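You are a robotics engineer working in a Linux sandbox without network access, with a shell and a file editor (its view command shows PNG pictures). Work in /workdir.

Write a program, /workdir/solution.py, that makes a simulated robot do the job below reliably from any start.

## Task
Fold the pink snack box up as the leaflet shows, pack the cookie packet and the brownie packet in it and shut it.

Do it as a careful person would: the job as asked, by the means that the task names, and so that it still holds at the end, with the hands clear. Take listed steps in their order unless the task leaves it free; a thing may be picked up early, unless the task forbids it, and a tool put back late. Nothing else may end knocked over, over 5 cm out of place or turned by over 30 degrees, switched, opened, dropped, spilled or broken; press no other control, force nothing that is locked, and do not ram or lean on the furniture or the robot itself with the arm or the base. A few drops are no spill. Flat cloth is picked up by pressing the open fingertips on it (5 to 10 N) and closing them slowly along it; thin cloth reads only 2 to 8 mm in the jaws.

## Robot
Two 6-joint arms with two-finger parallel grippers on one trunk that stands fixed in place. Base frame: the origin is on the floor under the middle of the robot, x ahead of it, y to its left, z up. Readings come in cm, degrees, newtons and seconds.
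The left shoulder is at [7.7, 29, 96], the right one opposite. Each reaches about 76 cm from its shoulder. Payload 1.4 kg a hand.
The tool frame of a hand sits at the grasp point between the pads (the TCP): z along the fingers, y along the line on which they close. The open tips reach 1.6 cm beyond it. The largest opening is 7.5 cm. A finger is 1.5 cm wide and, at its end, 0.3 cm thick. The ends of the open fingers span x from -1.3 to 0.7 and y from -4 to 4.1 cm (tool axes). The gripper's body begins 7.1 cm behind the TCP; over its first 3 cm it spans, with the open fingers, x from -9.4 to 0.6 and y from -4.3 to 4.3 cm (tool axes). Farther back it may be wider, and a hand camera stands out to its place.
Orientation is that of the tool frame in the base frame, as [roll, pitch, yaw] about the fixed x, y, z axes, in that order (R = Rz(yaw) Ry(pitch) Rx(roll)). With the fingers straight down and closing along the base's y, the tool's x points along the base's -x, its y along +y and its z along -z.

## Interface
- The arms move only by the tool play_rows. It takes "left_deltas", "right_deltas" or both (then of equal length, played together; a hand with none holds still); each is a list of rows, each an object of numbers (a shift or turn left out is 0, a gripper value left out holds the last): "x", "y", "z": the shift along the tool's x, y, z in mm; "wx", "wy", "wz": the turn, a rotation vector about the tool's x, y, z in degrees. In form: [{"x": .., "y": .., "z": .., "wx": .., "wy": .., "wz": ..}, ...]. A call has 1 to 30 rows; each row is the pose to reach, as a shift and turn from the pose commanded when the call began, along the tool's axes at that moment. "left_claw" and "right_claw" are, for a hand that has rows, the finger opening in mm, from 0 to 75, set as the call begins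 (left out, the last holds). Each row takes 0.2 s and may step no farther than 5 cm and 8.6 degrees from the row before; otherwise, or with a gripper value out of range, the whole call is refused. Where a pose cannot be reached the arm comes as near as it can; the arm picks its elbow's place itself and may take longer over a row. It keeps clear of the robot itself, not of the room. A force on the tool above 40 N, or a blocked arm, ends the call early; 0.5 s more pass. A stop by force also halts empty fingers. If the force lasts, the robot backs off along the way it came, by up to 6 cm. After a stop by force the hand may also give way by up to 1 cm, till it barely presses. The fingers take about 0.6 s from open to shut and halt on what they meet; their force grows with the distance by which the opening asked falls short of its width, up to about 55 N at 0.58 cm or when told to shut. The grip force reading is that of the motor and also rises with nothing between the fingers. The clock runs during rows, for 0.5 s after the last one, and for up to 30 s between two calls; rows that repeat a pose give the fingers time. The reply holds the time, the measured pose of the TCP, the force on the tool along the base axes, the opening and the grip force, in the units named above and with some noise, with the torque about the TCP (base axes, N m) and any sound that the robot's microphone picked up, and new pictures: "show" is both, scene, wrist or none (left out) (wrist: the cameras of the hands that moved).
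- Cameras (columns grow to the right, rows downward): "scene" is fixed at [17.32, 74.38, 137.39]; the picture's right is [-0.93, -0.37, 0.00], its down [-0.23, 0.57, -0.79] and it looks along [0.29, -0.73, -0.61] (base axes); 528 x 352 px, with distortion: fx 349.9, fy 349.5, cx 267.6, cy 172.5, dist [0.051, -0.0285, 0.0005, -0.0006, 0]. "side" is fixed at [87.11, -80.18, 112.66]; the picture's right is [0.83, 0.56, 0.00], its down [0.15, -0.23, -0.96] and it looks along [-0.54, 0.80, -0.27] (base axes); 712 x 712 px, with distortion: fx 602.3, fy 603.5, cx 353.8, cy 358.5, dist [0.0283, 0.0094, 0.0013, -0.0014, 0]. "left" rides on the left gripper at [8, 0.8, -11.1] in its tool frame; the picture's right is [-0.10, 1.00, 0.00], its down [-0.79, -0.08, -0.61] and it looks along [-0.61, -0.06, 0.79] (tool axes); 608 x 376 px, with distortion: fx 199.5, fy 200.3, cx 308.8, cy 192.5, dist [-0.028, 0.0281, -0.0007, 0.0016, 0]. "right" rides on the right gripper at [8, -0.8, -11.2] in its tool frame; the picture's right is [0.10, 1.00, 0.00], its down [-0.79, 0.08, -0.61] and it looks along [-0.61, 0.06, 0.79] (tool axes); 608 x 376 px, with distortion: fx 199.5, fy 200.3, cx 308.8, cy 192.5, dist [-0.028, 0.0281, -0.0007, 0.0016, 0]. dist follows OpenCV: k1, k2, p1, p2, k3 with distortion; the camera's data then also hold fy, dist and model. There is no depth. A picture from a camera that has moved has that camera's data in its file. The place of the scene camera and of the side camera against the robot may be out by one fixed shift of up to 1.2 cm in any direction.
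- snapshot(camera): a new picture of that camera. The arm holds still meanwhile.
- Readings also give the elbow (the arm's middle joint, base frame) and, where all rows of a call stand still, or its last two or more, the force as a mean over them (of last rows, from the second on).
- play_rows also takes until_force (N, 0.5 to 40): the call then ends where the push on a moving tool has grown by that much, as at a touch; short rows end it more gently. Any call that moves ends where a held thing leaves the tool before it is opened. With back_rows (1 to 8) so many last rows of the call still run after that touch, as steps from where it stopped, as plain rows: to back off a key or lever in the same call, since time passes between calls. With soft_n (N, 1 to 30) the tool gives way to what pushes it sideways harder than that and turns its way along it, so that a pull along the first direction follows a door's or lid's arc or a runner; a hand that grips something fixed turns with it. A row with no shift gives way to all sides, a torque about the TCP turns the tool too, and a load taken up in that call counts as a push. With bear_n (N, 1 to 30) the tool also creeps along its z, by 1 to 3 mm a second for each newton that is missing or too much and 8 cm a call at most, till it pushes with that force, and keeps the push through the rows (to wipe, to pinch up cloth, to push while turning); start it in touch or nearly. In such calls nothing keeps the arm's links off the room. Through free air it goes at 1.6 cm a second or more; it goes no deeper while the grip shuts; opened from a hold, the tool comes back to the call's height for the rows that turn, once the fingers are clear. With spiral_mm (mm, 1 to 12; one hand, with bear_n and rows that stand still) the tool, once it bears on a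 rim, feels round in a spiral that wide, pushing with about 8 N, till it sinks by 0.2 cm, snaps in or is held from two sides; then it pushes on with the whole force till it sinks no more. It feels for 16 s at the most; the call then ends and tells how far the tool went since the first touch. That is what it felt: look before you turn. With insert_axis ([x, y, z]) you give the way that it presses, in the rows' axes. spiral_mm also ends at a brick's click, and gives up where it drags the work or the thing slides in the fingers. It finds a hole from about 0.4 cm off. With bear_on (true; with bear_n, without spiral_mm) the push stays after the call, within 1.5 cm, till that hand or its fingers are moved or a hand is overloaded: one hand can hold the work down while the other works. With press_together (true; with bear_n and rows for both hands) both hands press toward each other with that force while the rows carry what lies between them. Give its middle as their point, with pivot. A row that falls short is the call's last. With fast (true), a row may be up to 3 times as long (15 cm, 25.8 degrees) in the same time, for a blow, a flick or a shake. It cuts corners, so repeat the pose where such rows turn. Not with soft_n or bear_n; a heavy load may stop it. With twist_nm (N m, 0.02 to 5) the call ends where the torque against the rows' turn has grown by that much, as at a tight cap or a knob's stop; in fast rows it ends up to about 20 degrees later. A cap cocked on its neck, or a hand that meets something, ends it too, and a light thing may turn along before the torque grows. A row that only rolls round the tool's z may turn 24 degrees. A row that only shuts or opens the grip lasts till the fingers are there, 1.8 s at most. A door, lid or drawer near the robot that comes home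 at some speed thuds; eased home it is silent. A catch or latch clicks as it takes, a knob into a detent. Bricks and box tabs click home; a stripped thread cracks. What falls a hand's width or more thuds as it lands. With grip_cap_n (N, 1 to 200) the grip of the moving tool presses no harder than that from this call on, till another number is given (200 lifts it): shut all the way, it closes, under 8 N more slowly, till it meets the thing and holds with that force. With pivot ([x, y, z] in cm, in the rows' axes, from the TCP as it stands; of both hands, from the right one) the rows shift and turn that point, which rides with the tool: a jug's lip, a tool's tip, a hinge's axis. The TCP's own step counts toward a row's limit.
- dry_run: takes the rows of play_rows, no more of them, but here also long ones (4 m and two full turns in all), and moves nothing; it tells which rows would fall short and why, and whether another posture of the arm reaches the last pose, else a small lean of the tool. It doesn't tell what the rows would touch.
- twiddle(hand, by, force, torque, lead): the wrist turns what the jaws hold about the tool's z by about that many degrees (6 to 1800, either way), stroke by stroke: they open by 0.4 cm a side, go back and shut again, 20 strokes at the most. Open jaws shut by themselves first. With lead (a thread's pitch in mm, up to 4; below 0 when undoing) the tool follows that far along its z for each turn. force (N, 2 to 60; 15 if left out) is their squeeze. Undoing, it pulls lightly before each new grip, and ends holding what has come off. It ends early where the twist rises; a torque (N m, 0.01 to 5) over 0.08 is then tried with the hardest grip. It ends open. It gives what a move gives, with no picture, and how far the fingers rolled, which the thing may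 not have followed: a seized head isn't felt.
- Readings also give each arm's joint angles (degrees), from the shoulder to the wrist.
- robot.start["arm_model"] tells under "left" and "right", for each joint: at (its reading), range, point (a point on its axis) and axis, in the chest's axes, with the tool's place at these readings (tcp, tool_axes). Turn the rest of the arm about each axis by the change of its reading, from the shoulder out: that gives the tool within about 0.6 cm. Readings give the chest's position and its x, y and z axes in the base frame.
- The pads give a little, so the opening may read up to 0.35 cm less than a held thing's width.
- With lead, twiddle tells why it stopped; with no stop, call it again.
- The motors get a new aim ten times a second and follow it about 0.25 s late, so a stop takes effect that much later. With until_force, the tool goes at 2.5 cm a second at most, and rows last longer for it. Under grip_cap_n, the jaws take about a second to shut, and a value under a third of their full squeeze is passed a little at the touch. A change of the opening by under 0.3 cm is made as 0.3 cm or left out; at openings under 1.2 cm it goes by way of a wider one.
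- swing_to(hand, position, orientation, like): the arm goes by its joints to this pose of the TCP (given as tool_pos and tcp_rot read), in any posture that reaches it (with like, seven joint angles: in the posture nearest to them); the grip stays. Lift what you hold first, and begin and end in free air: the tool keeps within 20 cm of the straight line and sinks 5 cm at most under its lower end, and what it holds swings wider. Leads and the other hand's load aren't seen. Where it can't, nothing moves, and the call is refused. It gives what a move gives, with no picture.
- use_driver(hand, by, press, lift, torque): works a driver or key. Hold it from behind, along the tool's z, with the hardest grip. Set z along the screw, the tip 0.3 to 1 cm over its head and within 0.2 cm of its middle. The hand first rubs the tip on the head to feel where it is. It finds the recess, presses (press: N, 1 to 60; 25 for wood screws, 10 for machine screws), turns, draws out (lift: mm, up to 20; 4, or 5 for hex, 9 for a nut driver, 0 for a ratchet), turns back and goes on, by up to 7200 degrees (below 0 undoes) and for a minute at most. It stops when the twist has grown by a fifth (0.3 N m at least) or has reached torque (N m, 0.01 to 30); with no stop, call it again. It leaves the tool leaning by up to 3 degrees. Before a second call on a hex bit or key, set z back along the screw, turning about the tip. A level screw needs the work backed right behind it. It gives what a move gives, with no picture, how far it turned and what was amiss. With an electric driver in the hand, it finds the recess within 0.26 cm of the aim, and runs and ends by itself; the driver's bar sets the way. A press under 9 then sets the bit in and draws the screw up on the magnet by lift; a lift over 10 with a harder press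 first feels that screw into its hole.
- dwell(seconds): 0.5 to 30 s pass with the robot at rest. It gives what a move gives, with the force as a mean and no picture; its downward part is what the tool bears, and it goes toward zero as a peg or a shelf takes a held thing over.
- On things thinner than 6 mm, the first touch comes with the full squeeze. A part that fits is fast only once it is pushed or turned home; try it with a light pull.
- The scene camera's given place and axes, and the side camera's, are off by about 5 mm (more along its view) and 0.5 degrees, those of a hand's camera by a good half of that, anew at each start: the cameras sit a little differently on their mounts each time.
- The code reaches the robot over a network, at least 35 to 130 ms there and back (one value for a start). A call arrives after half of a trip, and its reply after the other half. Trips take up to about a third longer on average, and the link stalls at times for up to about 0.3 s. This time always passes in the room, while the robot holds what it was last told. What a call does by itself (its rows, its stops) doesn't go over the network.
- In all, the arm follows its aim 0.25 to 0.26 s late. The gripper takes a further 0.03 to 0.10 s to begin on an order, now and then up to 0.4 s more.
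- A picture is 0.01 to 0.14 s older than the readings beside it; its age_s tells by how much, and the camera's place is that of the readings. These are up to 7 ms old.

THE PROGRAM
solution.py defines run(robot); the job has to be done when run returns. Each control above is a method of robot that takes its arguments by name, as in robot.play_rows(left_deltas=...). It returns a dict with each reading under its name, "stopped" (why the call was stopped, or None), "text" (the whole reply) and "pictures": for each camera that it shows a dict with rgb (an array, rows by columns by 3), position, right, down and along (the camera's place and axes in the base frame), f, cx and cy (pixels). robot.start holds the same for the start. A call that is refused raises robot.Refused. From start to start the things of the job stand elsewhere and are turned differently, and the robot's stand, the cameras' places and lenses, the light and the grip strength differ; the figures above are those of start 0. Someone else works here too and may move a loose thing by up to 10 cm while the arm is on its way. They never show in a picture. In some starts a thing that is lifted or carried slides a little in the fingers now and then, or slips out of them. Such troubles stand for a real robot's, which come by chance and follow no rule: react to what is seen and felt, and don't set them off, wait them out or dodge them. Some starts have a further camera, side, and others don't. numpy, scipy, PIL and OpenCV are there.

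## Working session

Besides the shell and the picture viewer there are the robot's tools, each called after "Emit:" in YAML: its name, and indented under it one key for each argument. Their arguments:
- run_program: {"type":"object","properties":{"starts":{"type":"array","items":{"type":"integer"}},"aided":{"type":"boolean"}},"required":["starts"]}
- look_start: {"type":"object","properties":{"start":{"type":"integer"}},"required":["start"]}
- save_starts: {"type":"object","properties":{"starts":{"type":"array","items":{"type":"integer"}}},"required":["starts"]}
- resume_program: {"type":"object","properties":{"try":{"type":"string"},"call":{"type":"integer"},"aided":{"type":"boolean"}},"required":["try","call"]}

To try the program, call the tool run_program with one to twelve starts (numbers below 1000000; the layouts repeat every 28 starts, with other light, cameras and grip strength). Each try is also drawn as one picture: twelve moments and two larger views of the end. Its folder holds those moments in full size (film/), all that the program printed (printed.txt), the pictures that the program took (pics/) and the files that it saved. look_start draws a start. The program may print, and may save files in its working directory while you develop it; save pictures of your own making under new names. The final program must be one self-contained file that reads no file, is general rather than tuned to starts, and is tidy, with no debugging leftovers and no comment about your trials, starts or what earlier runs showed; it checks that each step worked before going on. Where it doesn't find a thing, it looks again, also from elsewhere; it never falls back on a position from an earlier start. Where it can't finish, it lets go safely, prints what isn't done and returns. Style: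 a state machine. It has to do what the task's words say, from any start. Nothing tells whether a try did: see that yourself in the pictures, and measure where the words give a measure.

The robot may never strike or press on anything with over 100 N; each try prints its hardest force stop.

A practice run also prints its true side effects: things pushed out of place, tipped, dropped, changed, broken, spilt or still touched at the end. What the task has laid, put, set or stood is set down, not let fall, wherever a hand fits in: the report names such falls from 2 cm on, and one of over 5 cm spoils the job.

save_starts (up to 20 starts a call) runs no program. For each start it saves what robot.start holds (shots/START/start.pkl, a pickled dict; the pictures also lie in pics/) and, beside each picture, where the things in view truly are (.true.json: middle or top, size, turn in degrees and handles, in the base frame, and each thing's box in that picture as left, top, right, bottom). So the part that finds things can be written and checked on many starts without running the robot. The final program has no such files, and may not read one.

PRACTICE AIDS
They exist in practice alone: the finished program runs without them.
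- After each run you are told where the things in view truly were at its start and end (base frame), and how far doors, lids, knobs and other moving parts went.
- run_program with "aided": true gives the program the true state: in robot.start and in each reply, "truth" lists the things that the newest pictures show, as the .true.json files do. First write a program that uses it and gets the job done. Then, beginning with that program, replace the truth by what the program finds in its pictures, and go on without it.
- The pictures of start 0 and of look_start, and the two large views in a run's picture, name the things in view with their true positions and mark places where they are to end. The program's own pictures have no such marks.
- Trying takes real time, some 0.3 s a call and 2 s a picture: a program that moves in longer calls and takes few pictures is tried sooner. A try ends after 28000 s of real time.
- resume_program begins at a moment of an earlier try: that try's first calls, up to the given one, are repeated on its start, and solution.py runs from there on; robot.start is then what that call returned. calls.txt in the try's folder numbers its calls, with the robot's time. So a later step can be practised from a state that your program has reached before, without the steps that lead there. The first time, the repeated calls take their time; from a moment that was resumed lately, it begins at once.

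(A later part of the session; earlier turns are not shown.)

```bash
cd /workdir && cat src/job.py
```

```text
# ---------------------------------------------------------------- choosing poses
ORIGIN = np.zeros(3)
OUTLINE_POINTS = RIM_POINT[(RIM_JOINED < 0) & ~RIM_SLOT][::3]
CREASE = 0.85    # N cm that a centimetre of crease resists with


def heading(azimuth, dip):
    return np.array([cos(dip) * cos(azimuth), cos(dip) * sin(azimuth), -sin(dip)])


def hands(azimuths, dips, roll=30):
    """Tool axes with the fingers pointing each of these ways, at every roll."""
    return [aim(heading(a, d), heading(a, d - 90)) @ rot(UP, r) for a in azimuths for d in dips for r in range(0, 360, roll)]


def placed(point, R, at=TIP, force=ORIGIN):
    """The step with these axes that has this point of the tool at that point."""
    return Step(pose(R, point - R @ at), force, at)


def lowest(R):
    """The part of the shut fingertips that meets a level surface first."""
    x, y = np.clip(-R[2, :2] / 0.15, -1, 1)
    return np.array([0.75 * x - 0.05, 0.3 * y, 1.6])


def against(frames, push, R, force=0.0):
    """The step at which a finger, its tip behind the push's point, just touches the panels' outside."""
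    ks = [NAMES.index(n) for n in push.panels]
    F, balls = frames[ks[0]], hand_balls(push.opening)[:FINGER_BALLS]
    finger = -math.copysign(1, R[:, 1] @ F[:3, 2])
    step = placed(apply(F, (*push.point, 0)), R, TIP + (0, finger * push.opening / 2, 0), F[:3, 2] * force)
    balls = balls[balls[:, 1] * finger > 0] if push.opening else balls
    P = apply(inv(F) @ step.T, balls[:, :3])
    beside = np.maximum((P[:, :2] @ FENCES[ks, :, :2].transpose(0, 2, 1) + FENCES[ks, None, :, 2]).max(-1).min(0), 0)
    over = beside < balls[:, 3]
    return step.moved(-F[:3, 2] * (P[over, 2] + np.sqrt(balls[over, 3] ** 2 - beside[over] ** 2)).max())


def between(keys, values, at):
    """The tool axes at this place between the keys."""
    k = np.interp(at, keys, np.arange(len(keys)))
    i = min(int(k), len(keys) - 2)
    return blend(pose(values[i]), pose(values[i + 1]), k - i)[:3, :3]


def span(a, b, size):
    return np.linspace(a, b, max(2, math.ceil(abs(b - a) / size) + 1))


# What is pushed, where, and the box's state at each angle. With an opening, the panel lies between the fingers.
Push = collections.namedtuple('Push', 'panels point state opening', defaults=[0.0])


# ---------------------------------------------------------------- the job
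class Job:
    def __init__(self, robot):
        self.rig = Rig(robot)
        self.world = self.rig.world
        self.grips = {}

    def step(self, point, R, at=TIP, force=ORIGIN):
        """A step given in the box's frame."""
        B = self.world.box()
        return placed(apply(B, point), B[:3, :3] @ R, np.asarray(at, float), B[:3, :3] @ force)

    def imagine(self, place=None, tip=None, **angles):
        """The estimate as it would be with the box placed, tipped or folded otherwise."""
        x = self.world.x.copy()
        if place is not None:
            x[World.PLACE] = place
        if tip is not None:
            x[World.TIP] = tip
        for name, angle in angles.items():
            x[self.world.index(name)] = angle
        return x

    def frames(self, **changes):
        return self.world.frames(self.imagine(**changes))

    def level(self):
        """The axes of the box as it would stand flat on the table."""
        return rot(UP, self.world.x[World.PLACE][2])

    def choose(self, side, options, other=None):
        """Of options (cost, poses, result) the result with the least cost and trouble, and that sum."""
        other = self.rig.arms[OTHER[side]].balls() if other is None else other
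        strain = self.rig.arms[side].strain
        bounded = [(cost + max(strain(T) for T, _, _ in poses), cost, poses, result) for cost, poses, result in options]
        best, least = None, np.inf
        for bound, cost, poses, result in sorted(bounded, key=lambda option: option[0]):
            if bound >= least:
                break
            worst = 0.0
            for T, opening, frames in poses:
                worst = max(worst, self.rig.trouble(side, T, opening, frames, other))
                if cost + worst >= least:
                    break
            else:
                best, least = result, cost + worst
                chosen = poses  #D
        explain(self, side, least, chosen, other)  #D
        return best, least

    def plan_push(self, side, push, keys, first=None):
        """Tool axes for a push at these angles, so that the arm has room and turns little between them."""
        arm, other, level = self.rig.arms[side], self.rig.arms[OTHER[side]].balls(), self.level()
        total, chains, last = None, None, None
        for angle in keys:
            frames, options = self.world.frames(push.state(angle)), []
            normal = frames[NAMES.index(push.panels[0])][:3, 2]
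            for R in [first] if first is not None and last is None else PUSH_AXES:
                _, across, facing = normal @ level @ R
                if facing > -0.5 and (abs(across) > 0.65 or not push.opening) or R is first:
                    T = against(frames, push, level @ R).T
                    cost = (max(-facing - (0.2 if push.opening else 0.1), facing - 0.75, 0) / 0.4) ** 2
                    options.append((arm.strain(T), cost, T, R, np.sign(across) * push.opening))
            options.sort(key=lambda option: option[0])
            options = options[:max(20, sum(option[0] < 1.5 for option in options))]
            costs = np.array([cost + self.rig.trouble(side, T, push.opening, frames, other) for _, cost, T, _, _ in options])
            q = np.array([(*solve_arm(side, T)[0] * (1, 1, 1, 1, 1, 0.7), 100 * finger) for _, _, T, _, finger in options])
            if last is None:
                total, chains = costs, [[option[3]] for option in options]
            else:
                ways = total[:, None] + (cdist(last, q) / 70) ** 2
                total, chains = costs + ways.min(0), [chains[i] + [o[3]] for i, o in zip(ways.argmin(0), options)]
            last = q
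        axes = chains[total.argmin()]
        explain(self, side, total.min(), [(self.push_step(push, a, R).T, push.opening, self.world.frames(push.state(a))) for a, R in zip(keys, axes)], other)  #D
        return axes

    def push_step(self, push, angle, axes, force=0.0):
        return against(self.world.frames(push.state(angle)), push, self.level() @ axes, force)

    def pusher(self, side, push, keys, first=None):
        """A function that gives the steps of this push from one angle to another."""
        axes = self.plan_push(side, push, keys, first)
        return lambda a, b, force=0.0: [self.push_step(push, c, between(keys, axes, c), force) for c in span(a, b, 7)]

    def wait(self, seconds):
        for part in np.diff(span(0, seconds, 30)):
            self.rig.take(self.rig.robot.dwell(seconds=max(float(part), 0.5)))

    def look(self, *cameras, otherwise=()):
        fit, views = self.rig.look(*cameras, otherwise=otherwise)
        report(self.rig, fit, views)  #D
        return fit

    def survey(self, side, names, otherwise=()):
        """Bring this hand's camera to where it sees these panels well, and look."""
        rig, frames = self.rig, self.world.frames()
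        arm, ks = rig.arms[side], [NAMES.index(n) for n in names]
        mine = np.isin(RIM_PANEL, ks)
        F = frames[RIM_PANEL[mine]]
        X = np.einsum('nij,nj->ni', F[:, :3, :3], RIM_POINT[mine])[::3] + F[::3, :3, 3]
        middle, lens, options = X.mean(0), self.world.lens[side][:3, 3], []
        now = solve_arm(side, arm.goal.T)[0]
        for R in hands(range(0, 360, 45), (80, 62, 45), 45):
            eye = middle - R @ (-0.25, 0, 0.97) * 23
            T = pose(R, eye - R @ lens)
            if arm.strain(T) < 0.5:
                seen = (first_hit(frames, eye, X)[1] > 0.96) & ~hidden(rig.arms[OTHER[side]].balls(), eye, X)
                turn = np.linalg.norm((solve_arm(side, T)[0] - now) * SWEEP)
                options.append((3 * (1 - seen.mean()) + (turn / 60) ** 2 + R[2, 2] + 1, [(T, arm.opening, frames)], T))
        rig.travel(side, self.choose(side, options)[0])
        return self.look(side, otherwise=otherwise)

    # ------------------------------------------------------------ holding
    def press(self, side, step, force, above=2.5):
        """Hold the card down with the shut fingertips."""
        self.rig.travel(side, step.moved(above * UP), 0)
        self.rig.settle(side, 0.25)
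        self.rig.move({side: [step.moved(0.2 * UP).pushing(-1.5 * UP), step.pushing(-force * UP)]}, speed=3.5)
        brief(self.rig, side, 'press')  #D

    def unpress(self, side):
        free = self.rig.arms[side].goal.pushing(ORIGIN)
        self.rig.move({side: [free, free.moved(2.5 * UP)]}, speed=6)

    def shut_on(self, side, name):
        """Shut the fingers on this panel; tells whether they have it."""
        self.rig.move({}, claws={side: 0}, rest=2)
        brief(self.rig, side, 'shut')  #D
        if self.rig.arms[side].opening > 0.1:
            self.grips[side] = name
        return side in self.grips

    def grip_pose(self, side):
        return inv(self.world.frames()[NAMES.index(self.grips[side])]) @ self.rig.arms[side].pose()

    def carry(self, side, states, speed=5.0, turn=25.0):
        """Take the panel that this hand grips through these states of the box."""
        k, G = NAMES.index(self.grips[side]), self.grip_pose(side)
        self.rig.move({side: [Step(self.world.frames(x)[k] @ G, at=ORIGIN) for x in states]}, speed, turn)
        self.world.suppose(states[-1])
        brief(self.rig, side, 'carried')  #D

    def let_go(self, side, opening=2.5):
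        self.rig.move({}, claws={side: opening})
        self.rig.move({side: self.rig.arms[side].goal.back(5.5)}, speed=6)
        self.grips.pop(side, None)

    # ------------------------------------------------------------ the first grip
    def begin(self):
        dev_begin(self.rig)  #D
        t = truth_of(self.rig.robot.start) if not REAL else {k: v for e in self.rig.robot.log for k, v in truth_of(e).items()}  #D
        self.snacks = [(np.array(t[n + ' packet']['centre'][:2]), t[n + ' packet']['yaw']) for n in ('cookie', 'brownie')]  #D
        self.rig.things = np.array([[*(c + d * np.array([-sin(a), cos(a)])), 76.3, 3.0] for c, a in self.snacks for d in (-3, 0, 3)])
        a, b = (complex(*c) for c, _ in self.snacks)
        self.board = (a + b) / 2, (a - b) / abs(a - b)
        xs = apply(self.world.box(), OUTLINE_POINTS)[:, 0]
        self.depth = xs.min(), xs.max()
        return 'lift_ear'

    def park(self, *sides):
        for side in sides:
            if np.linalg.norm(self.rig.arms[side].goal.T[:3, 3] - PARK[side][:3, 3]) > 1:
                self.rig.travel(side, PARK[side])

    def ear_step(self, ear, axes, angle, inside=0.0, below=0.0, force=ORIGIN):
        """The step with the outer finger's face at the end of this ear; the force is along and across the ear."""
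        s = SIGN[ear[-1]]
        along, across = np.array([s * cos(angle), 0, sin(angle)]), np.array([-s * sin(angle), 0, cos(angle)])
        point = (s * 8.5, -8.3, 0) + 5.7 * along - (s * inside, 0, below)
        at = (lowest(axes)[0], np.sign(axes[0, 1] * s) * EAR_OPENING / 2, 1.6)
        return self.step(point, axes, at, -force[0] * along + force[1] * across)

    def plan_ear(self):
        """The ear, the hand and its axes, and the other hand's press, with which the first fold is easiest."""
        plans, flat = [], self.world.frames()
        for ear, side in itertools.product(('ear_fL', 'ear_fR'), BASE):
            s, options = SIGN[ear[-1]], []
            for tilt, camera in itertools.product((0, -10, 10, -20, 20, -30, 30), (-1, 1)):
                axes = rot((0, s, 0), 7) @ aim((0, sin(tilt), -cos(tilt)), (0, camera, 0))
                steps = [self.ear_step(ear, axes, a, below=b) for a, b in ((0, -0.2), (100, 1.5), (100, -2))]
                options.append(((tilt / 30) ** 2, [(p.T, EAR_OPENING, flat) for p in steps], (axes, steps)))
            (axes, steps), cost = self.choose(side, options, FAR_AWAY)
            plans.append((cost + 0.6 * (ear != 'ear_fL') + 0.3 * (side == 'right'), ear, side, axes, steps))
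        best, least = None, np.inf
        for cost, ear, side, axes, steps in sorted(plans, key=lambda plan: plan[0]):
            if cost >= least:
                break
            holder, options = OTHER[side], []
            for u, v in itertools.product((2, 5.5), (0, 4.5, 8)):
                point = apply(self.world.box(), (-SIGN[ear[-1]] * u, v - 8.3, CARD))
                way = math.degrees(math.atan2(*(point - BASE[holder])[1::-1]))
                for R in hands((way - 40, way, way + 40), (78, 68, 58, 48), 45):
                    step = placed(point, R, lowest(R))
                    options.append((((1 + R[2, 2]) / 0.3) ** 2 + 0.04 * v + 0.02 * u, [(step.pushing(-12 * UP), 0, flat)], (step, v)))
            (step, v), more = self.choose(holder, options, np.vstack([arm_balls(side, p.T, EAR_OPENING) for p in steps]))
            if cost + more < least:
                best, least = (ear, side, axes, step, 10 + 0.6 * v), cost + more
        print('plan_ear', best[:2], round(least, 2), best[2][:, 2], 'holder', apply(inv(self.world.box()) @ best[3].T, TIP), best[3].T[:3, 2])  #D
        return best

    def lift_ear(self):
        """One hand holds the blank down. The other lifts an ear by friction on its end and bends it up as a handle."""
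        rig = self.rig
        ear, side, axes, hold, force = self.plan_ear()
        at = functools.partial(self.ear_step, ear, axes)
        self.park(OTHER[side])
        rig.travel(side, at(0, -0.5, -7), EAR_OPENING)
        self.press(OTHER[side], hold, force)
        rig.move({side: at(0, -0.5, -2.5)}, speed=6)
        self.world.loosen(0.2, 0.7)
        self.look(side)
        rig.move({side: at(0, -0.5, -0.9)}, speed=3)
        rig.settle(side)
        low = rig.touch(side, at(0, -0.5))
        brief(rig, side, f'touch {low:.2f}')  #D
        rig.move({side: [at(0, 0, low, (2.0, -1.5)), at(0, 0, low, (3.5, -0.5))]}, speed=2, rest=2)
        brief(rig, side, 'push')  #D
        rig.move({side: [at(a, 0, low, (3.5 - a / 40, min(0.9, a / 14))) for a in range(3, 52, 4)]}, speed=2, rest=3)
        brief(rig, side, 'lift')  #D
        rig.move({side: [at(40, -0.6, low), at(25, -1.0, low), at(22, -0.9, low + 1.4)]}, speed=4)
        brief(rig, side, 'off')  #D
        rig.move({side: at(22, 0, low + 1.4, (2.5, 0))}, speed=2, rest=2)
        rig.move({side: [at(a, 0, low + 1.4, (max(3.3 - a / 25, 0), 0.9)) for a in range(26, 103, 4)]}, speed=3, rest=10)
        brief(rig, side, 'stand')  #D
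        rig.move({side: [at(a, 0, low + 1.4) for a in (85, 70, 55)] + [at(45, -0.8, 0), at(45, -0.8, -5)]}, speed=7)
        self.unpress(OTHER[side])
        self.world.expect(8.0, **{ear: 55})
        self.world.loosen(0.3, 1.5)
        self.look(side)
        self.park(OTHER[side])
        return 'place_blank'
< truncated lines 289-375 >
        if not self.take(side, ear, G):
            return None
        self.carry(side, [self.imagine(**{ear: a}) for a in span(self.world.angle(ear), upright, 10)])
        self.carry(side, [self.imagine(place) for place in way[:count]], speed=7)
        self.world.loosen(0.5, 2)
        self.look(side)
        if raising:
            return 'prop_lid'
        self.carry(side, [self.imagine(**{ear: a}) for a in span(upright, 62, 10)])
        self.let_go(side)
        self.world.expect(6.0, **{ear: 60})
        self.world.loosen(0.5, 2)
        self.look(side)
        return 'lift_ear' if count == len(way) and self.world.angle('ear_fL') < 35 else 'place_blank'

    # ------------------------------------------------------------ front and back wall
    @staticmethod
    def fork(state):
        """The push of the right hand's open fingers round the lid's wing."""
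        return Push(('wingR', 'lid'), (8.4, 18.5), state, 7.0)

    def prop_lid(self):
        """Tip the blank up by its ear, put a finger of the right hand under the lid and set the blank down on it."""
        rig, place = self.rig, self.flat_place()
        under = self.fork(lambda a: self.tipped(place, a, 0, 0))
        self.fork_axes = self.plan_push('right', under, (LOW_TIP, LIFT_TIP - 3))[0]
        prop = self.push_step(under, PROP_TIP, self.fork_axes)
        rig.travel('right', prop.moved(self.level() @ (6.5, 0, 0)), under.opening)
        self.carry('left', [self.tipped(place, a, -SAG, -2) for a in span(0, LIFT_TIP, 6)])
        rig.move({'right': prop}, speed=5)
        brief(rig, 'right', 'under')  #D
        self.carry('left', [self.tipped(place, PROP_TIP, 0)])
        self.carry('left', [self.imagine(ear_fL=a) for a in span(self.world.angle('ear_fL'), 60, 8)])
        self.let_go('left')
        self.world.suppose(self.tipped(place, PROP_TIP - 1, -1), self.tipped(place, PROP_TIP + 2, -1))
        self.world.expect(6.0, ear_fL=58)
        self.world.expect(1.5, front=-1, back=1)
        self.world.loosen(0.5, 2, 2)
        self.survey('left', ('front', 'base'), [self.tipped(place, 0, 0, 0)])
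        return 'raise_front' if self.world.x[World.TIP][0] > PROP_TIP / 2 else None

    def raise_front(self):
        """With the front wall held flat, raise the rest of the blank nearly upright, so that their crease takes the bend."""
        rig, place, options = self.rig, self.flat_place(), []
        tilt = self.fork(lambda a: self.tipped(place, a, a, min(a / 8, 5)))
        for u, top in itertools.product((-3, 0, 3), (88, 78, 68)):
            frames = self.world.frames(tilt.state(top)), self.world.frames()
            for R in hands((30, 50, 70, 90, 110), (75, 65, 55, 45), 30):
                step = placed(apply(frames[0][1], (u, -8.6, CARD)), self.level() @ R, lowest(R))
                poses = [(step.pushing(-11 * UP), 0, frames[0]), (step.moved(3 * UP), 0, frames[1])]
                options.append(((88 - top) / 20 + (R[2, 2] + 1) * 2, poses, (step, top)))
        (step, top), _ = self.choose('left', options)
        self.press('left', step, 11, 3.5)
        push = self.pusher('right', tilt, span(PROP_TIP, top, 30), self.fork_axes)
        rig.move({'right': push(PROP_TIP + 2, top, 0.8)}, speed=8, rest=6)
        brief(rig, 'right', f'tipped {top}')  #D
        rig.move({'right': push(top, PROP_TIP + 4)}, speed=9)
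        free = rig.arms['left'].goal.pushing(ORIGIN)
        rig.move({'left': [free, free.moved(self.level() @ (0, 0.4, 2.0))]}, speed=1.5)
        rig.move({'left': free.moved(self.level() @ (0, 1.5, 6.0)), 'right': self.push_step(tilt, LOW_TIP, self.fork_axes)}, speed=5)
        self.world.suppose(self.tipped(place, LOW_TIP, 0.47 * top), self.tipped(place, LOW_TIP + 3, 0.47 * top))
        self.world.expect(6.0, front=0.47 * top)
        self.world.loosen(0.7, 2.5, 1.5)
        self.survey('left', ('front', 'base'), [self.tipped(place, 0, 0.47 * top, 0)])
        return 'raise_back'

    def hold_down(self, side, points, states, force, above=2.5):
        """Press on the best of these points of the flat card, clear of the box in all these states."""
        frames, options = [self.world.frames(x) for x in states], []
        for (n, point), R in itertools.product(enumerate(points), hands((-20, 0, 20, 45, 70, 90), (80, 70, 60, 50), 30)):
            step = placed(apply(frames[0][0], (*point, CARD)), self.level() @ R, lowest(R))
            options.append(((R[2, 2] + 1) * 4 + 0.4 * n, [(step.pushing(-force * UP), 0, F) for F in frames], step))
        self.press(side, self.choose(side, options)[0], force, above)

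    def raise_back(self):
        """With the base held down, raise the lid and the back wall."""
        rig, place = self.rig, self.flat_place()
        lift = self.fork(lambda a: self.imagine(tip=ORIGIN, back=a, lid=0, wingR=0))
        self.hold_down('left', ((0, 0), (-3, 0), (-3, -1.5)), [self.imagine(place, ORIGIN, back=100)], 11, 3)
        self.world.suppose(self.imagine(place))
        self.world.level()
        self.world.expect(4.0, back=1.5 * LOW_TIP)
        self.world.expect(2.0, lid=3, wingR=3)
        self.world.loosen(0.4, 1.5)
        self.look('left')
        push = self.pusher('right', lift, (2 * LOW_TIP, 55, 95), self.fork_axes)
        rig.move({'right': push(2 * LOW_TIP, 95, 1.3)}, speed=7)
        brief(rig, 'right', 'forked')  #D
        rig.move({'right': push(95, 42)}, speed=8)
        rig.move({'right': rig.arms['right'].goal.moved(self.level() @ (6.5, 0, 1))}, speed=8)
        self.world.expect(6.0, back=50)
        self.world.expect(1.5, lid=0, wingR=0)
        self.world.loosen(0.5, 3)
        self.unpress('left')
        self.survey('left', ('base', 'back', 'ear_bL'), [self.imagine(back=0)])
        return 'set_back' if self.world.angle('back') > 30 else None

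    def set_back(self):
        """Push the lid far over the base, so that the back wall springs back to upright."""
        rig, first = self.rig, self.world.angle('back') - 8
        self.hold_down('left', ((-12, 1.5), (-15.5, 1.5), (-17.5, 1.5)), [self.imagine(back=a) for a in (BACK_BEND, 125, 100)], 14)
        push = self.pusher('right', Push(('lid', 'wingR'), (6.5, 17.0), lambda a: self.imagine(back=a)), span(first, BACK_BEND, 40))
        start = push(first, BACK_BEND)[0]
        rig.travel('right', start.moved(self.level() @ (8, 0, 0)), 0)
        rig.move({'right': start}, speed=7)
        rig.move({'right': push(first, 110, 1.3)}, speed=8)  #D
        brief(rig, 'right', 'rod')  #D
        rig.move({'right': push(110, BACK_BEND, 1.5)}, speed=7)
        self.wait(10)
        brief(rig, 'right', 'held')  #D
        rig.move({'right': push(BACK_BEND, 70)}, speed=8)
        self.world.expect(8.0, back=85)
        self.world.loosen(0.5, 3)
        self.survey('right', ('front', 'back', 'ear_bR'), [self.imagine(back=first + 8)])
        return 'take_front' if self.world.angle('back') > 72 else None

    def hold(self, side, force=7.0):
        """Press the gripped box onto the table."""
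        self.rig.move({side: self.rig.arms[side].goal.pushing(-force * UP)})

    def plan_grip(self, side, name, places, states, opening, other=None):
        """The best of the ways to take this wall from above, given states that the box is to go through."""
        k, options = NAMES.index(name), []
        frames = [self.world.frames(x) for x in states]
        for G, _, v, lean in self.pinches(name, (4.0,), places, [SIDE[side] * a for a in (15, 25, 35, 45)]):
            poses = [(F[k] @ G, opening, F) for F in frames] + [(frames[0][k] @ G @ pose(None, (0, 0, -5)), opening, frames[0])]
            options.append((((abs(lean) - 35) / 25) ** 2 + 0.1 * (5 - abs(v)), poses, G))
        return self.choose(side, options, other)[0]

    def take_front(self):
        """With the base held down, the right hand pushes the front wall upright with one finger and shuts on it."""
        rig, rest = self.rig, self.world.angle('front')
        upright = self.imagine(front=90)
        G = self.plan_grip('right', 'front', (4, 5), [upright], SCOOP_OPENING)
        top = Step(self.world.frames(upright)[NAMES.index('front')] @ G, at=ORIGIN)

        def scoop(a, before=0.0, force=0.0):
            shift = (0, SCOOP_OPENING / 2 - WALL * cos(a) - CARD / 2 - before, min(WALL * sin(a) - 4.0, 0))
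            return top.moved(self.level() @ shift).pushing(self.level() @ (0, force * sin(a), force * cos(a)))
        rig.travel('right', scoop(rest, 1.2).back(6.5), SCOOP_OPENING)
        self.look('right')
        top = Step(self.frames(front=90)[NAMES.index('front')] @ G, at=ORIGIN)
        rest = self.world.angle('front')
        rig.move({'right': scoop(rest, 1.0)}, speed=5)
        rig.move({'right': [scoop(a, 0, 3.0) for a in span(rest, 65, 5)]}, speed=3)
        brief(rig, 'right', 'scooped')  #D
        if not self.shut_on('right', 'front'):
            return None
        rig.move({'right': top})
        self.unpress('left')
        self.world.expect(3.0, front=90)
        self.world.loosen(0.4, 1.5)
        self.look('left', 'right')
        return 'fold_ears'

    # ------------------------------------------------------------ ears and side walls
    def shift_box(self, holder):
        """Slide the held box to where the other hand works best."""
        self.park(OTHER[holder])
        way = self.way_to((44, 0, -90))
        print('shift to', way[-1])  #D
        self.hold(holder, 0)
        self.carry(holder, [self.imagine(place) for place in way], speed=7)
        self.hold(holder)
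        self.world.loosen(0.5, 2)
        self.look(holder)

    def fold_ear(self, side, ear, top, seconds):
        """Sweep an ear round far beyond square, so that it springs back to square."""
        rig, s = self.rig, SIGN[ear[-1]]
        push = Push((ear,), (s * 12.8, 8.3 * (1 if 'b' in ear else -1)), lambda a: self.imagine(**{ear: a}))
        first = self.world.angle(ear) - 15
        steps = self.pusher(side, push, span(first, top, 45))
        rig.travel(side, steps(first, top)[0].back(5), 0)
        self.look(side)
        rig.move({side: steps(first, top)[0]}, speed=6)
        rig.move({side: steps(first, top, 1.2)}, speed=6, turn=40)
        brief(rig, side, 'swept')  #D
        self.wait(seconds)
        rig.move({side: steps(top, 70)}, speed=7, turn=40)
        self.world.expect(8.0, **{ear: 92})
        self.world.loosen(0.3, 1)
        self.survey(side, (ear,))
        brief(rig, side, 'rest')  #D

    def fold_ears(self):
        """While one hand holds the front wall, the other folds in the two ears on its side."""
        holder = next(iter(self.grips))
        side = OTHER[holder]
        if holder == 'right':
            self.shift_box(holder)
        for ear in ('ear_b', 'ear_f'):
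            self.fold_ear(side, ear + side[0].upper(), 160, 8)
        return 'hand_over' if side == 'left' else 'fold_side'

    def hand_over(self):
        G = self.plan_grip('left', 'front', (-3, -4, -5), [self.world.x, self.rolled(1)], PINCH_OPENING)
        if not self.take('left', 'front', G):
            return None
        self.hold('right', 0)
        self.let_go('right')
        self.hold('left')
        return 'fold_ears'

    def rolled(self, s):
        """The box rolled about its other side's crease, so that the flap on this side is off the table."""
        other = {'outer' + ('L' if s > 0 else 'R'): ROLL} if self.world.angle('outer' + ('L' if s > 0 else 'R')) < 45 else {}
        return self.imagine(tip=(0, -s * ROLL, HALF_X * sin(ROLL)), **other)

    def fold_side(self):
        """Push a side flap upright, roll its inner wall over the ears and squeeze it home."""
        rig, holder = self.rig, next(iter(self.grips))
        side = OTHER[holder]
        s, S = SIDE[side], side[0].upper()
        state = lambda outer, roll: {'outer' + S: outer, 'top' + S: roll / 2, 'inner' + S: roll / 2}
        flap = Push(('inner' + S,), (s * 18.2, 0), lambda a: self.imagine(**state(a, 0)))

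        def rolling(axes, v, roll, u, z, opening, lean, force=0.0):
            R = rot((0, s, 0), lean) @ axes
            at = (0, -np.sign(R[0, 1] * s) * opening / 2, 1.6)
            return self.step((s * u, v, z), R, at, force * np.array([-s * cos(roll), 0, -sin(roll)]))

        def raising(axes, lean, a, force=0.0):
            return self.push_step(flap, a, rot((0, s, 0), np.interp(a, (20, 90), (lean, ROLLING[0][4]))) @ axes, force)
        options = []
        for tilt, v, lean in itertools.product((15, 22, 30, 38), (0, -1), (50, 40, 32)):
            axes = aim((0, sin(tilt), -cos(tilt)), (0, -1, 0))
            poses = [(rolling(axes, v, *key).T, key[3], self.frames(**state(90, key[0]))) for key in ROLLING[::2]]
            poses += [(raising(axes, lean, a).T, 0, self.frames(**state(a, 0))) for a in (20, 55)]
            options.append((tilt / 100 - 0.1 * v + (50 - lean) / 40, poses, (axes, v, lean)))
        (axes, v, lean), _ = self.choose(side, options)
        print('side', axes[:, 2], v, lean)  #D
        under = lambda: raising(axes, lean, 20)
        rig.travel(side, under().moved(self.level() @ (s * 3.5, 0, 0)).back(4), 0)
        self.look(side)
        flat = self.world.x.copy()
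        self.hold(holder, 0)
        start = under()
        self.carry(holder, [self.rolled(s)])
        rig.move({side: [start.moved(self.level() @ (s * 3.5, 0, 0)), start]}, speed=5)
        brief(rig, side, 'under')  #D
        self.carry(holder, [flat])
        self.hold(holder, 8)
        rig.move({side: [raising(axes, lean, a, 1.4) for a in span(20, 84, 7)]}, speed=6)
        brief(rig, side, 'outer')  #D
        for key in ROLLING:
            rig.move({side: rolling(axes, v, *key, 3.3)}, claws={side: key[3]}, speed=4)
            brief(rig, side, f'roll {key[0]}')  #D
        rig.move({side: rolling(axes, v, 180, 8.05, 1.6, 0.9, 0)}, claws={side: 0}, rest=4, grip_cap_n=25)
        brief(rig, side, 'squeezed')  #D
        self.world.expect(3.0, **state(90, 180))
        self.world.loosen(0.4, 1.5)
        self.look(side, holder)
        rig.move({}, claws={side: 3})
        brief(rig, side, 'opened')  #D
        return None


EAR_OPENING = 5.0
PINCH_OPENING = 2.6
SCOOP_OPENING = 4.5
SAG = 4.0
LIFT_TIP = 17.0
LOW_TIP = 8.0
BACK_BEND = 156.0
PROP_TIP = 11.0
ROLL = 10.0
SIGN = {'R': 1, 'L': -1}
SIDE = {'right': 1, 'left': -1}
FAR_AWAY = np.array([[0.0, 0.0, 0.0, 1.0]])
PARK = {'left': pose(aim(heading(0, 80), heading(0, 170)), (31, 42, 97)),
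        'right': pose(aim(heading(15, 80), heading(15, 170)), (31, -26, 97))}
PUSH_AXES = hands(range(0, 360, 22), (12, 25, 40, 55), 30) + hands(range(0, 360, 45), (70,), 30)
# Rolling an inner wall: how far it has turned; the pushing fingertip's x and z; the opening; the hand's lean.
ROLLING = [(0, 9.3, 9.2, 1.5, 25), (25, 7.4, 9.2, 3.0, 20), (50, 5.7, 8.3, 4.5, 12), (75, 4.8, 6.8, 5.6, 4), (110, 4.7, 4.3, 5.2, 0),
           (128, 5.0, 2.9, 4.2, 0), (145, 5.6, 1.9, 3.5, 0), (158, 6.4, 1.6, 2.7, 0), (169, 7.2, 1.6, 1.9, 0)]
```

```bash
cd /workdir && sed -n 286,378p src/job.py
```

```text
        self.look(side)
        self.park(OTHER[side])
        return 'place_blank'

    # ------------------------------------------------------------ moving the blank
    def crowding(self, places):
        """For each of these places, how far the card would reach into the snack board or out of the room it came in."""
        F = (inv(self.world.box()) @ self.world.frames())[RIM_PANEL[::4]]
        P = np.einsum('nij,nj->ni', F[:, :3, :3], RIM_POINT[::4]) + F[:, :3, 3]
        P = P[P[:, 2] < 3.5] @ (1, 1j, 0)
        turn, middle = np.exp(1j * np.radians(places[:, 2:])), places[:, :2] @ (1, 1j)
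        P = P * turn + middle[:, None]
        Q = (P - self.board[0]) / self.board[1]
        board = np.maximum(np.abs(Q.real) - 8.5, np.abs(Q.imag) - 7).min(1)
        base = (OUTLINE[0] @ (1, 1j) * turn).real.min(1) + middle.real
        return np.maximum.reduce([1.2 - board, P.real.max(1) - self.depth[1] - 0.5, self.depth[0] - base, 0 * base])

    def way_to(self, wanted):
        """Places that lead from where the box lies to the free place nearest to the wanted one."""
        grid = lambda *axes: np.stack(np.meshgrid(*axes), -1).reshape(-1, 3).astype(float)
        now = self.world.x[World.PLACE]
        goals = grid(np.arange(30, 50), np.arange(-4, 34), np.arange(-110, -79, 5))
        goals[:, 2] += 360 * np.round((now[2] - goals[:, 2]) / 360)
        wish = (((goals - wanted) / (4, 10, np.inf)) ** 2).sum(1) + (((goals[:, 2] - wanted[2] + 180) % 360 - 180) / 12) ** 2
        goal = goals[(wish + 5 * self.crowding(goals)).argmin()]
        shifts, way = grid(np.arange(-12, 13), np.arange(-12, 13), [0]), []
        for s in span(0, 1, 1 / max(np.abs((goal - now) / (3, 3, 8)).max(), 1))[1:]:
            places = now + s * (goal - now) + shifts
            way.append(places[(np.linalg.norm(shifts, axis=1) + 4 * self.crowding(places)).argmin()])
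        return way

    def pinches(self, name, depths, places, leans):
        """Ways to take a panel by its faces, as tool poses in the panel's frame."""
        k = NAMES.index(name)
        out = cross(AXIS[k], UP) * -1
        for r, v, lean, camera in itertools.product(depths, places, leans, (-1, 1)):
            z = -cos(lean) * out - sin(lean) * np.abs(AXIS[k])
            yield pose(aim(z, camera * cross(UP, z)), PIVOT[k] + r * out + v * np.abs(AXIS[k])), r, v, lean

    def take(self, side, name, G):
        """Bring the open fingers round this panel and shut them."""
        rig = self.rig
        step = lambda: Step(self.world.frames()[NAMES.index(name)] @ G, at=ORIGIN)
        rig.travel(side, step().back(6), PINCH_OPENING)
        self.look(side)
        rig.move({side: step().back(3.5)}, speed=5)
        rig.settle(side, 0.2)
        rig.move({side: step()}, speed=4)
        brief(rig, side, 'round')  #D
        held = self.shut_on(side, name)
        self.world.loosen(0.4, 2)
        self.world.expect(5.0, **{name: self.world.angle(name)})
        self.look(side)
        return held

    def flat_place(self):
        """Where the box would lie with its front crease set down."""
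        crease = apply(self.world.box(), (0, -HALF_Y, 0)) + HALF_Y * self.level()[:, 1]
        return np.array([*crease[:2], self.world.x[World.PLACE][2]])

    def tipped(self, place, tip, front, back=2.0):
        """The base tipped up about the front crease, or about the front wall's free edge where that is lower."""
        raised = max(tip - front, 0)
        shift = (HALF_Y * (cos(tip) - 1) + WALL * (cos(raised) - 1)) * np.array([-sin(place[2]), cos(place[2]), 0])
        return self.imagine(place + shift, (tip, 0, HALF_Y * sin(tip) + WALL * sin(raised)), front=front, back=back)

    def place_blank(self):
        """Drag the blank by its ear to the working place; take the ear so that it can also raise the front wall."""
        way = self.way_to((42, 6, -95))
        drag = [self.imagine(place) for place in way]
        ends = [(drag[:n], 4 + 6 * (1 - n / len(drag))) for n in sorted({math.ceil(len(drag) * s / 6) for s in range(1, 7)})]
        plans = []
        for ear, side in itertools.product(('ear_fL', 'ear_fR'), BASE):
            if self.world.angle(ear) < 35:
                continue
            k, options, now = NAMES.index(ear), [], self.world.frames()
            tasks = [(states, cost, False) for states, cost in ends]
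            if (ear, side) == ('ear_fL', 'left'):
                tasks.append((drag + [self.tipped(way[-1], LIFT_TIP, -SAG)], 0, True))
            for (states, cost, raising), upright in itertools.product(tasks, (85, 65)):
                for x in states:
                    x[self.world.index(ear)] = upright
                frames = [self.world.frames(x) for x in states[::-1][:3] + states[:-3:2]]
                for G, r, _, _ in self.pinches(ear, (4.3,), (-8.9,), range(-40, 31, 7)):
                    poses = [(F[k] @ G, 0.3, F) for F in frames] + [(now[k] @ G, PINCH_OPENING, now), (now[k] @ G @ pose(None, (0, 0, -6)), 0, now)]
                    options.append((cost + (85 - upright) / 100, poses, (ear, side, G, upright, raising, min(len(states), len(way)))))
            plans.append(self.choose(side, options, FAR_AWAY))
        (ear, side, G, upright, raising, count), cost = min(plans, key=lambda plan: plan[1])
        print('place', ear, side, G[:3, 2], upright, raising, count, len(way), round(cost, 2), way[-1], self.crowding(np.array(way)).max().round(1))  #D
        self.park(OTHER[side])
        if not self.take(side, ear, G):
            return None
        self.carry(side, [self.imagine(**{ear: a}) for a in span(self.world.angle(ear), upright, 10)])
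```

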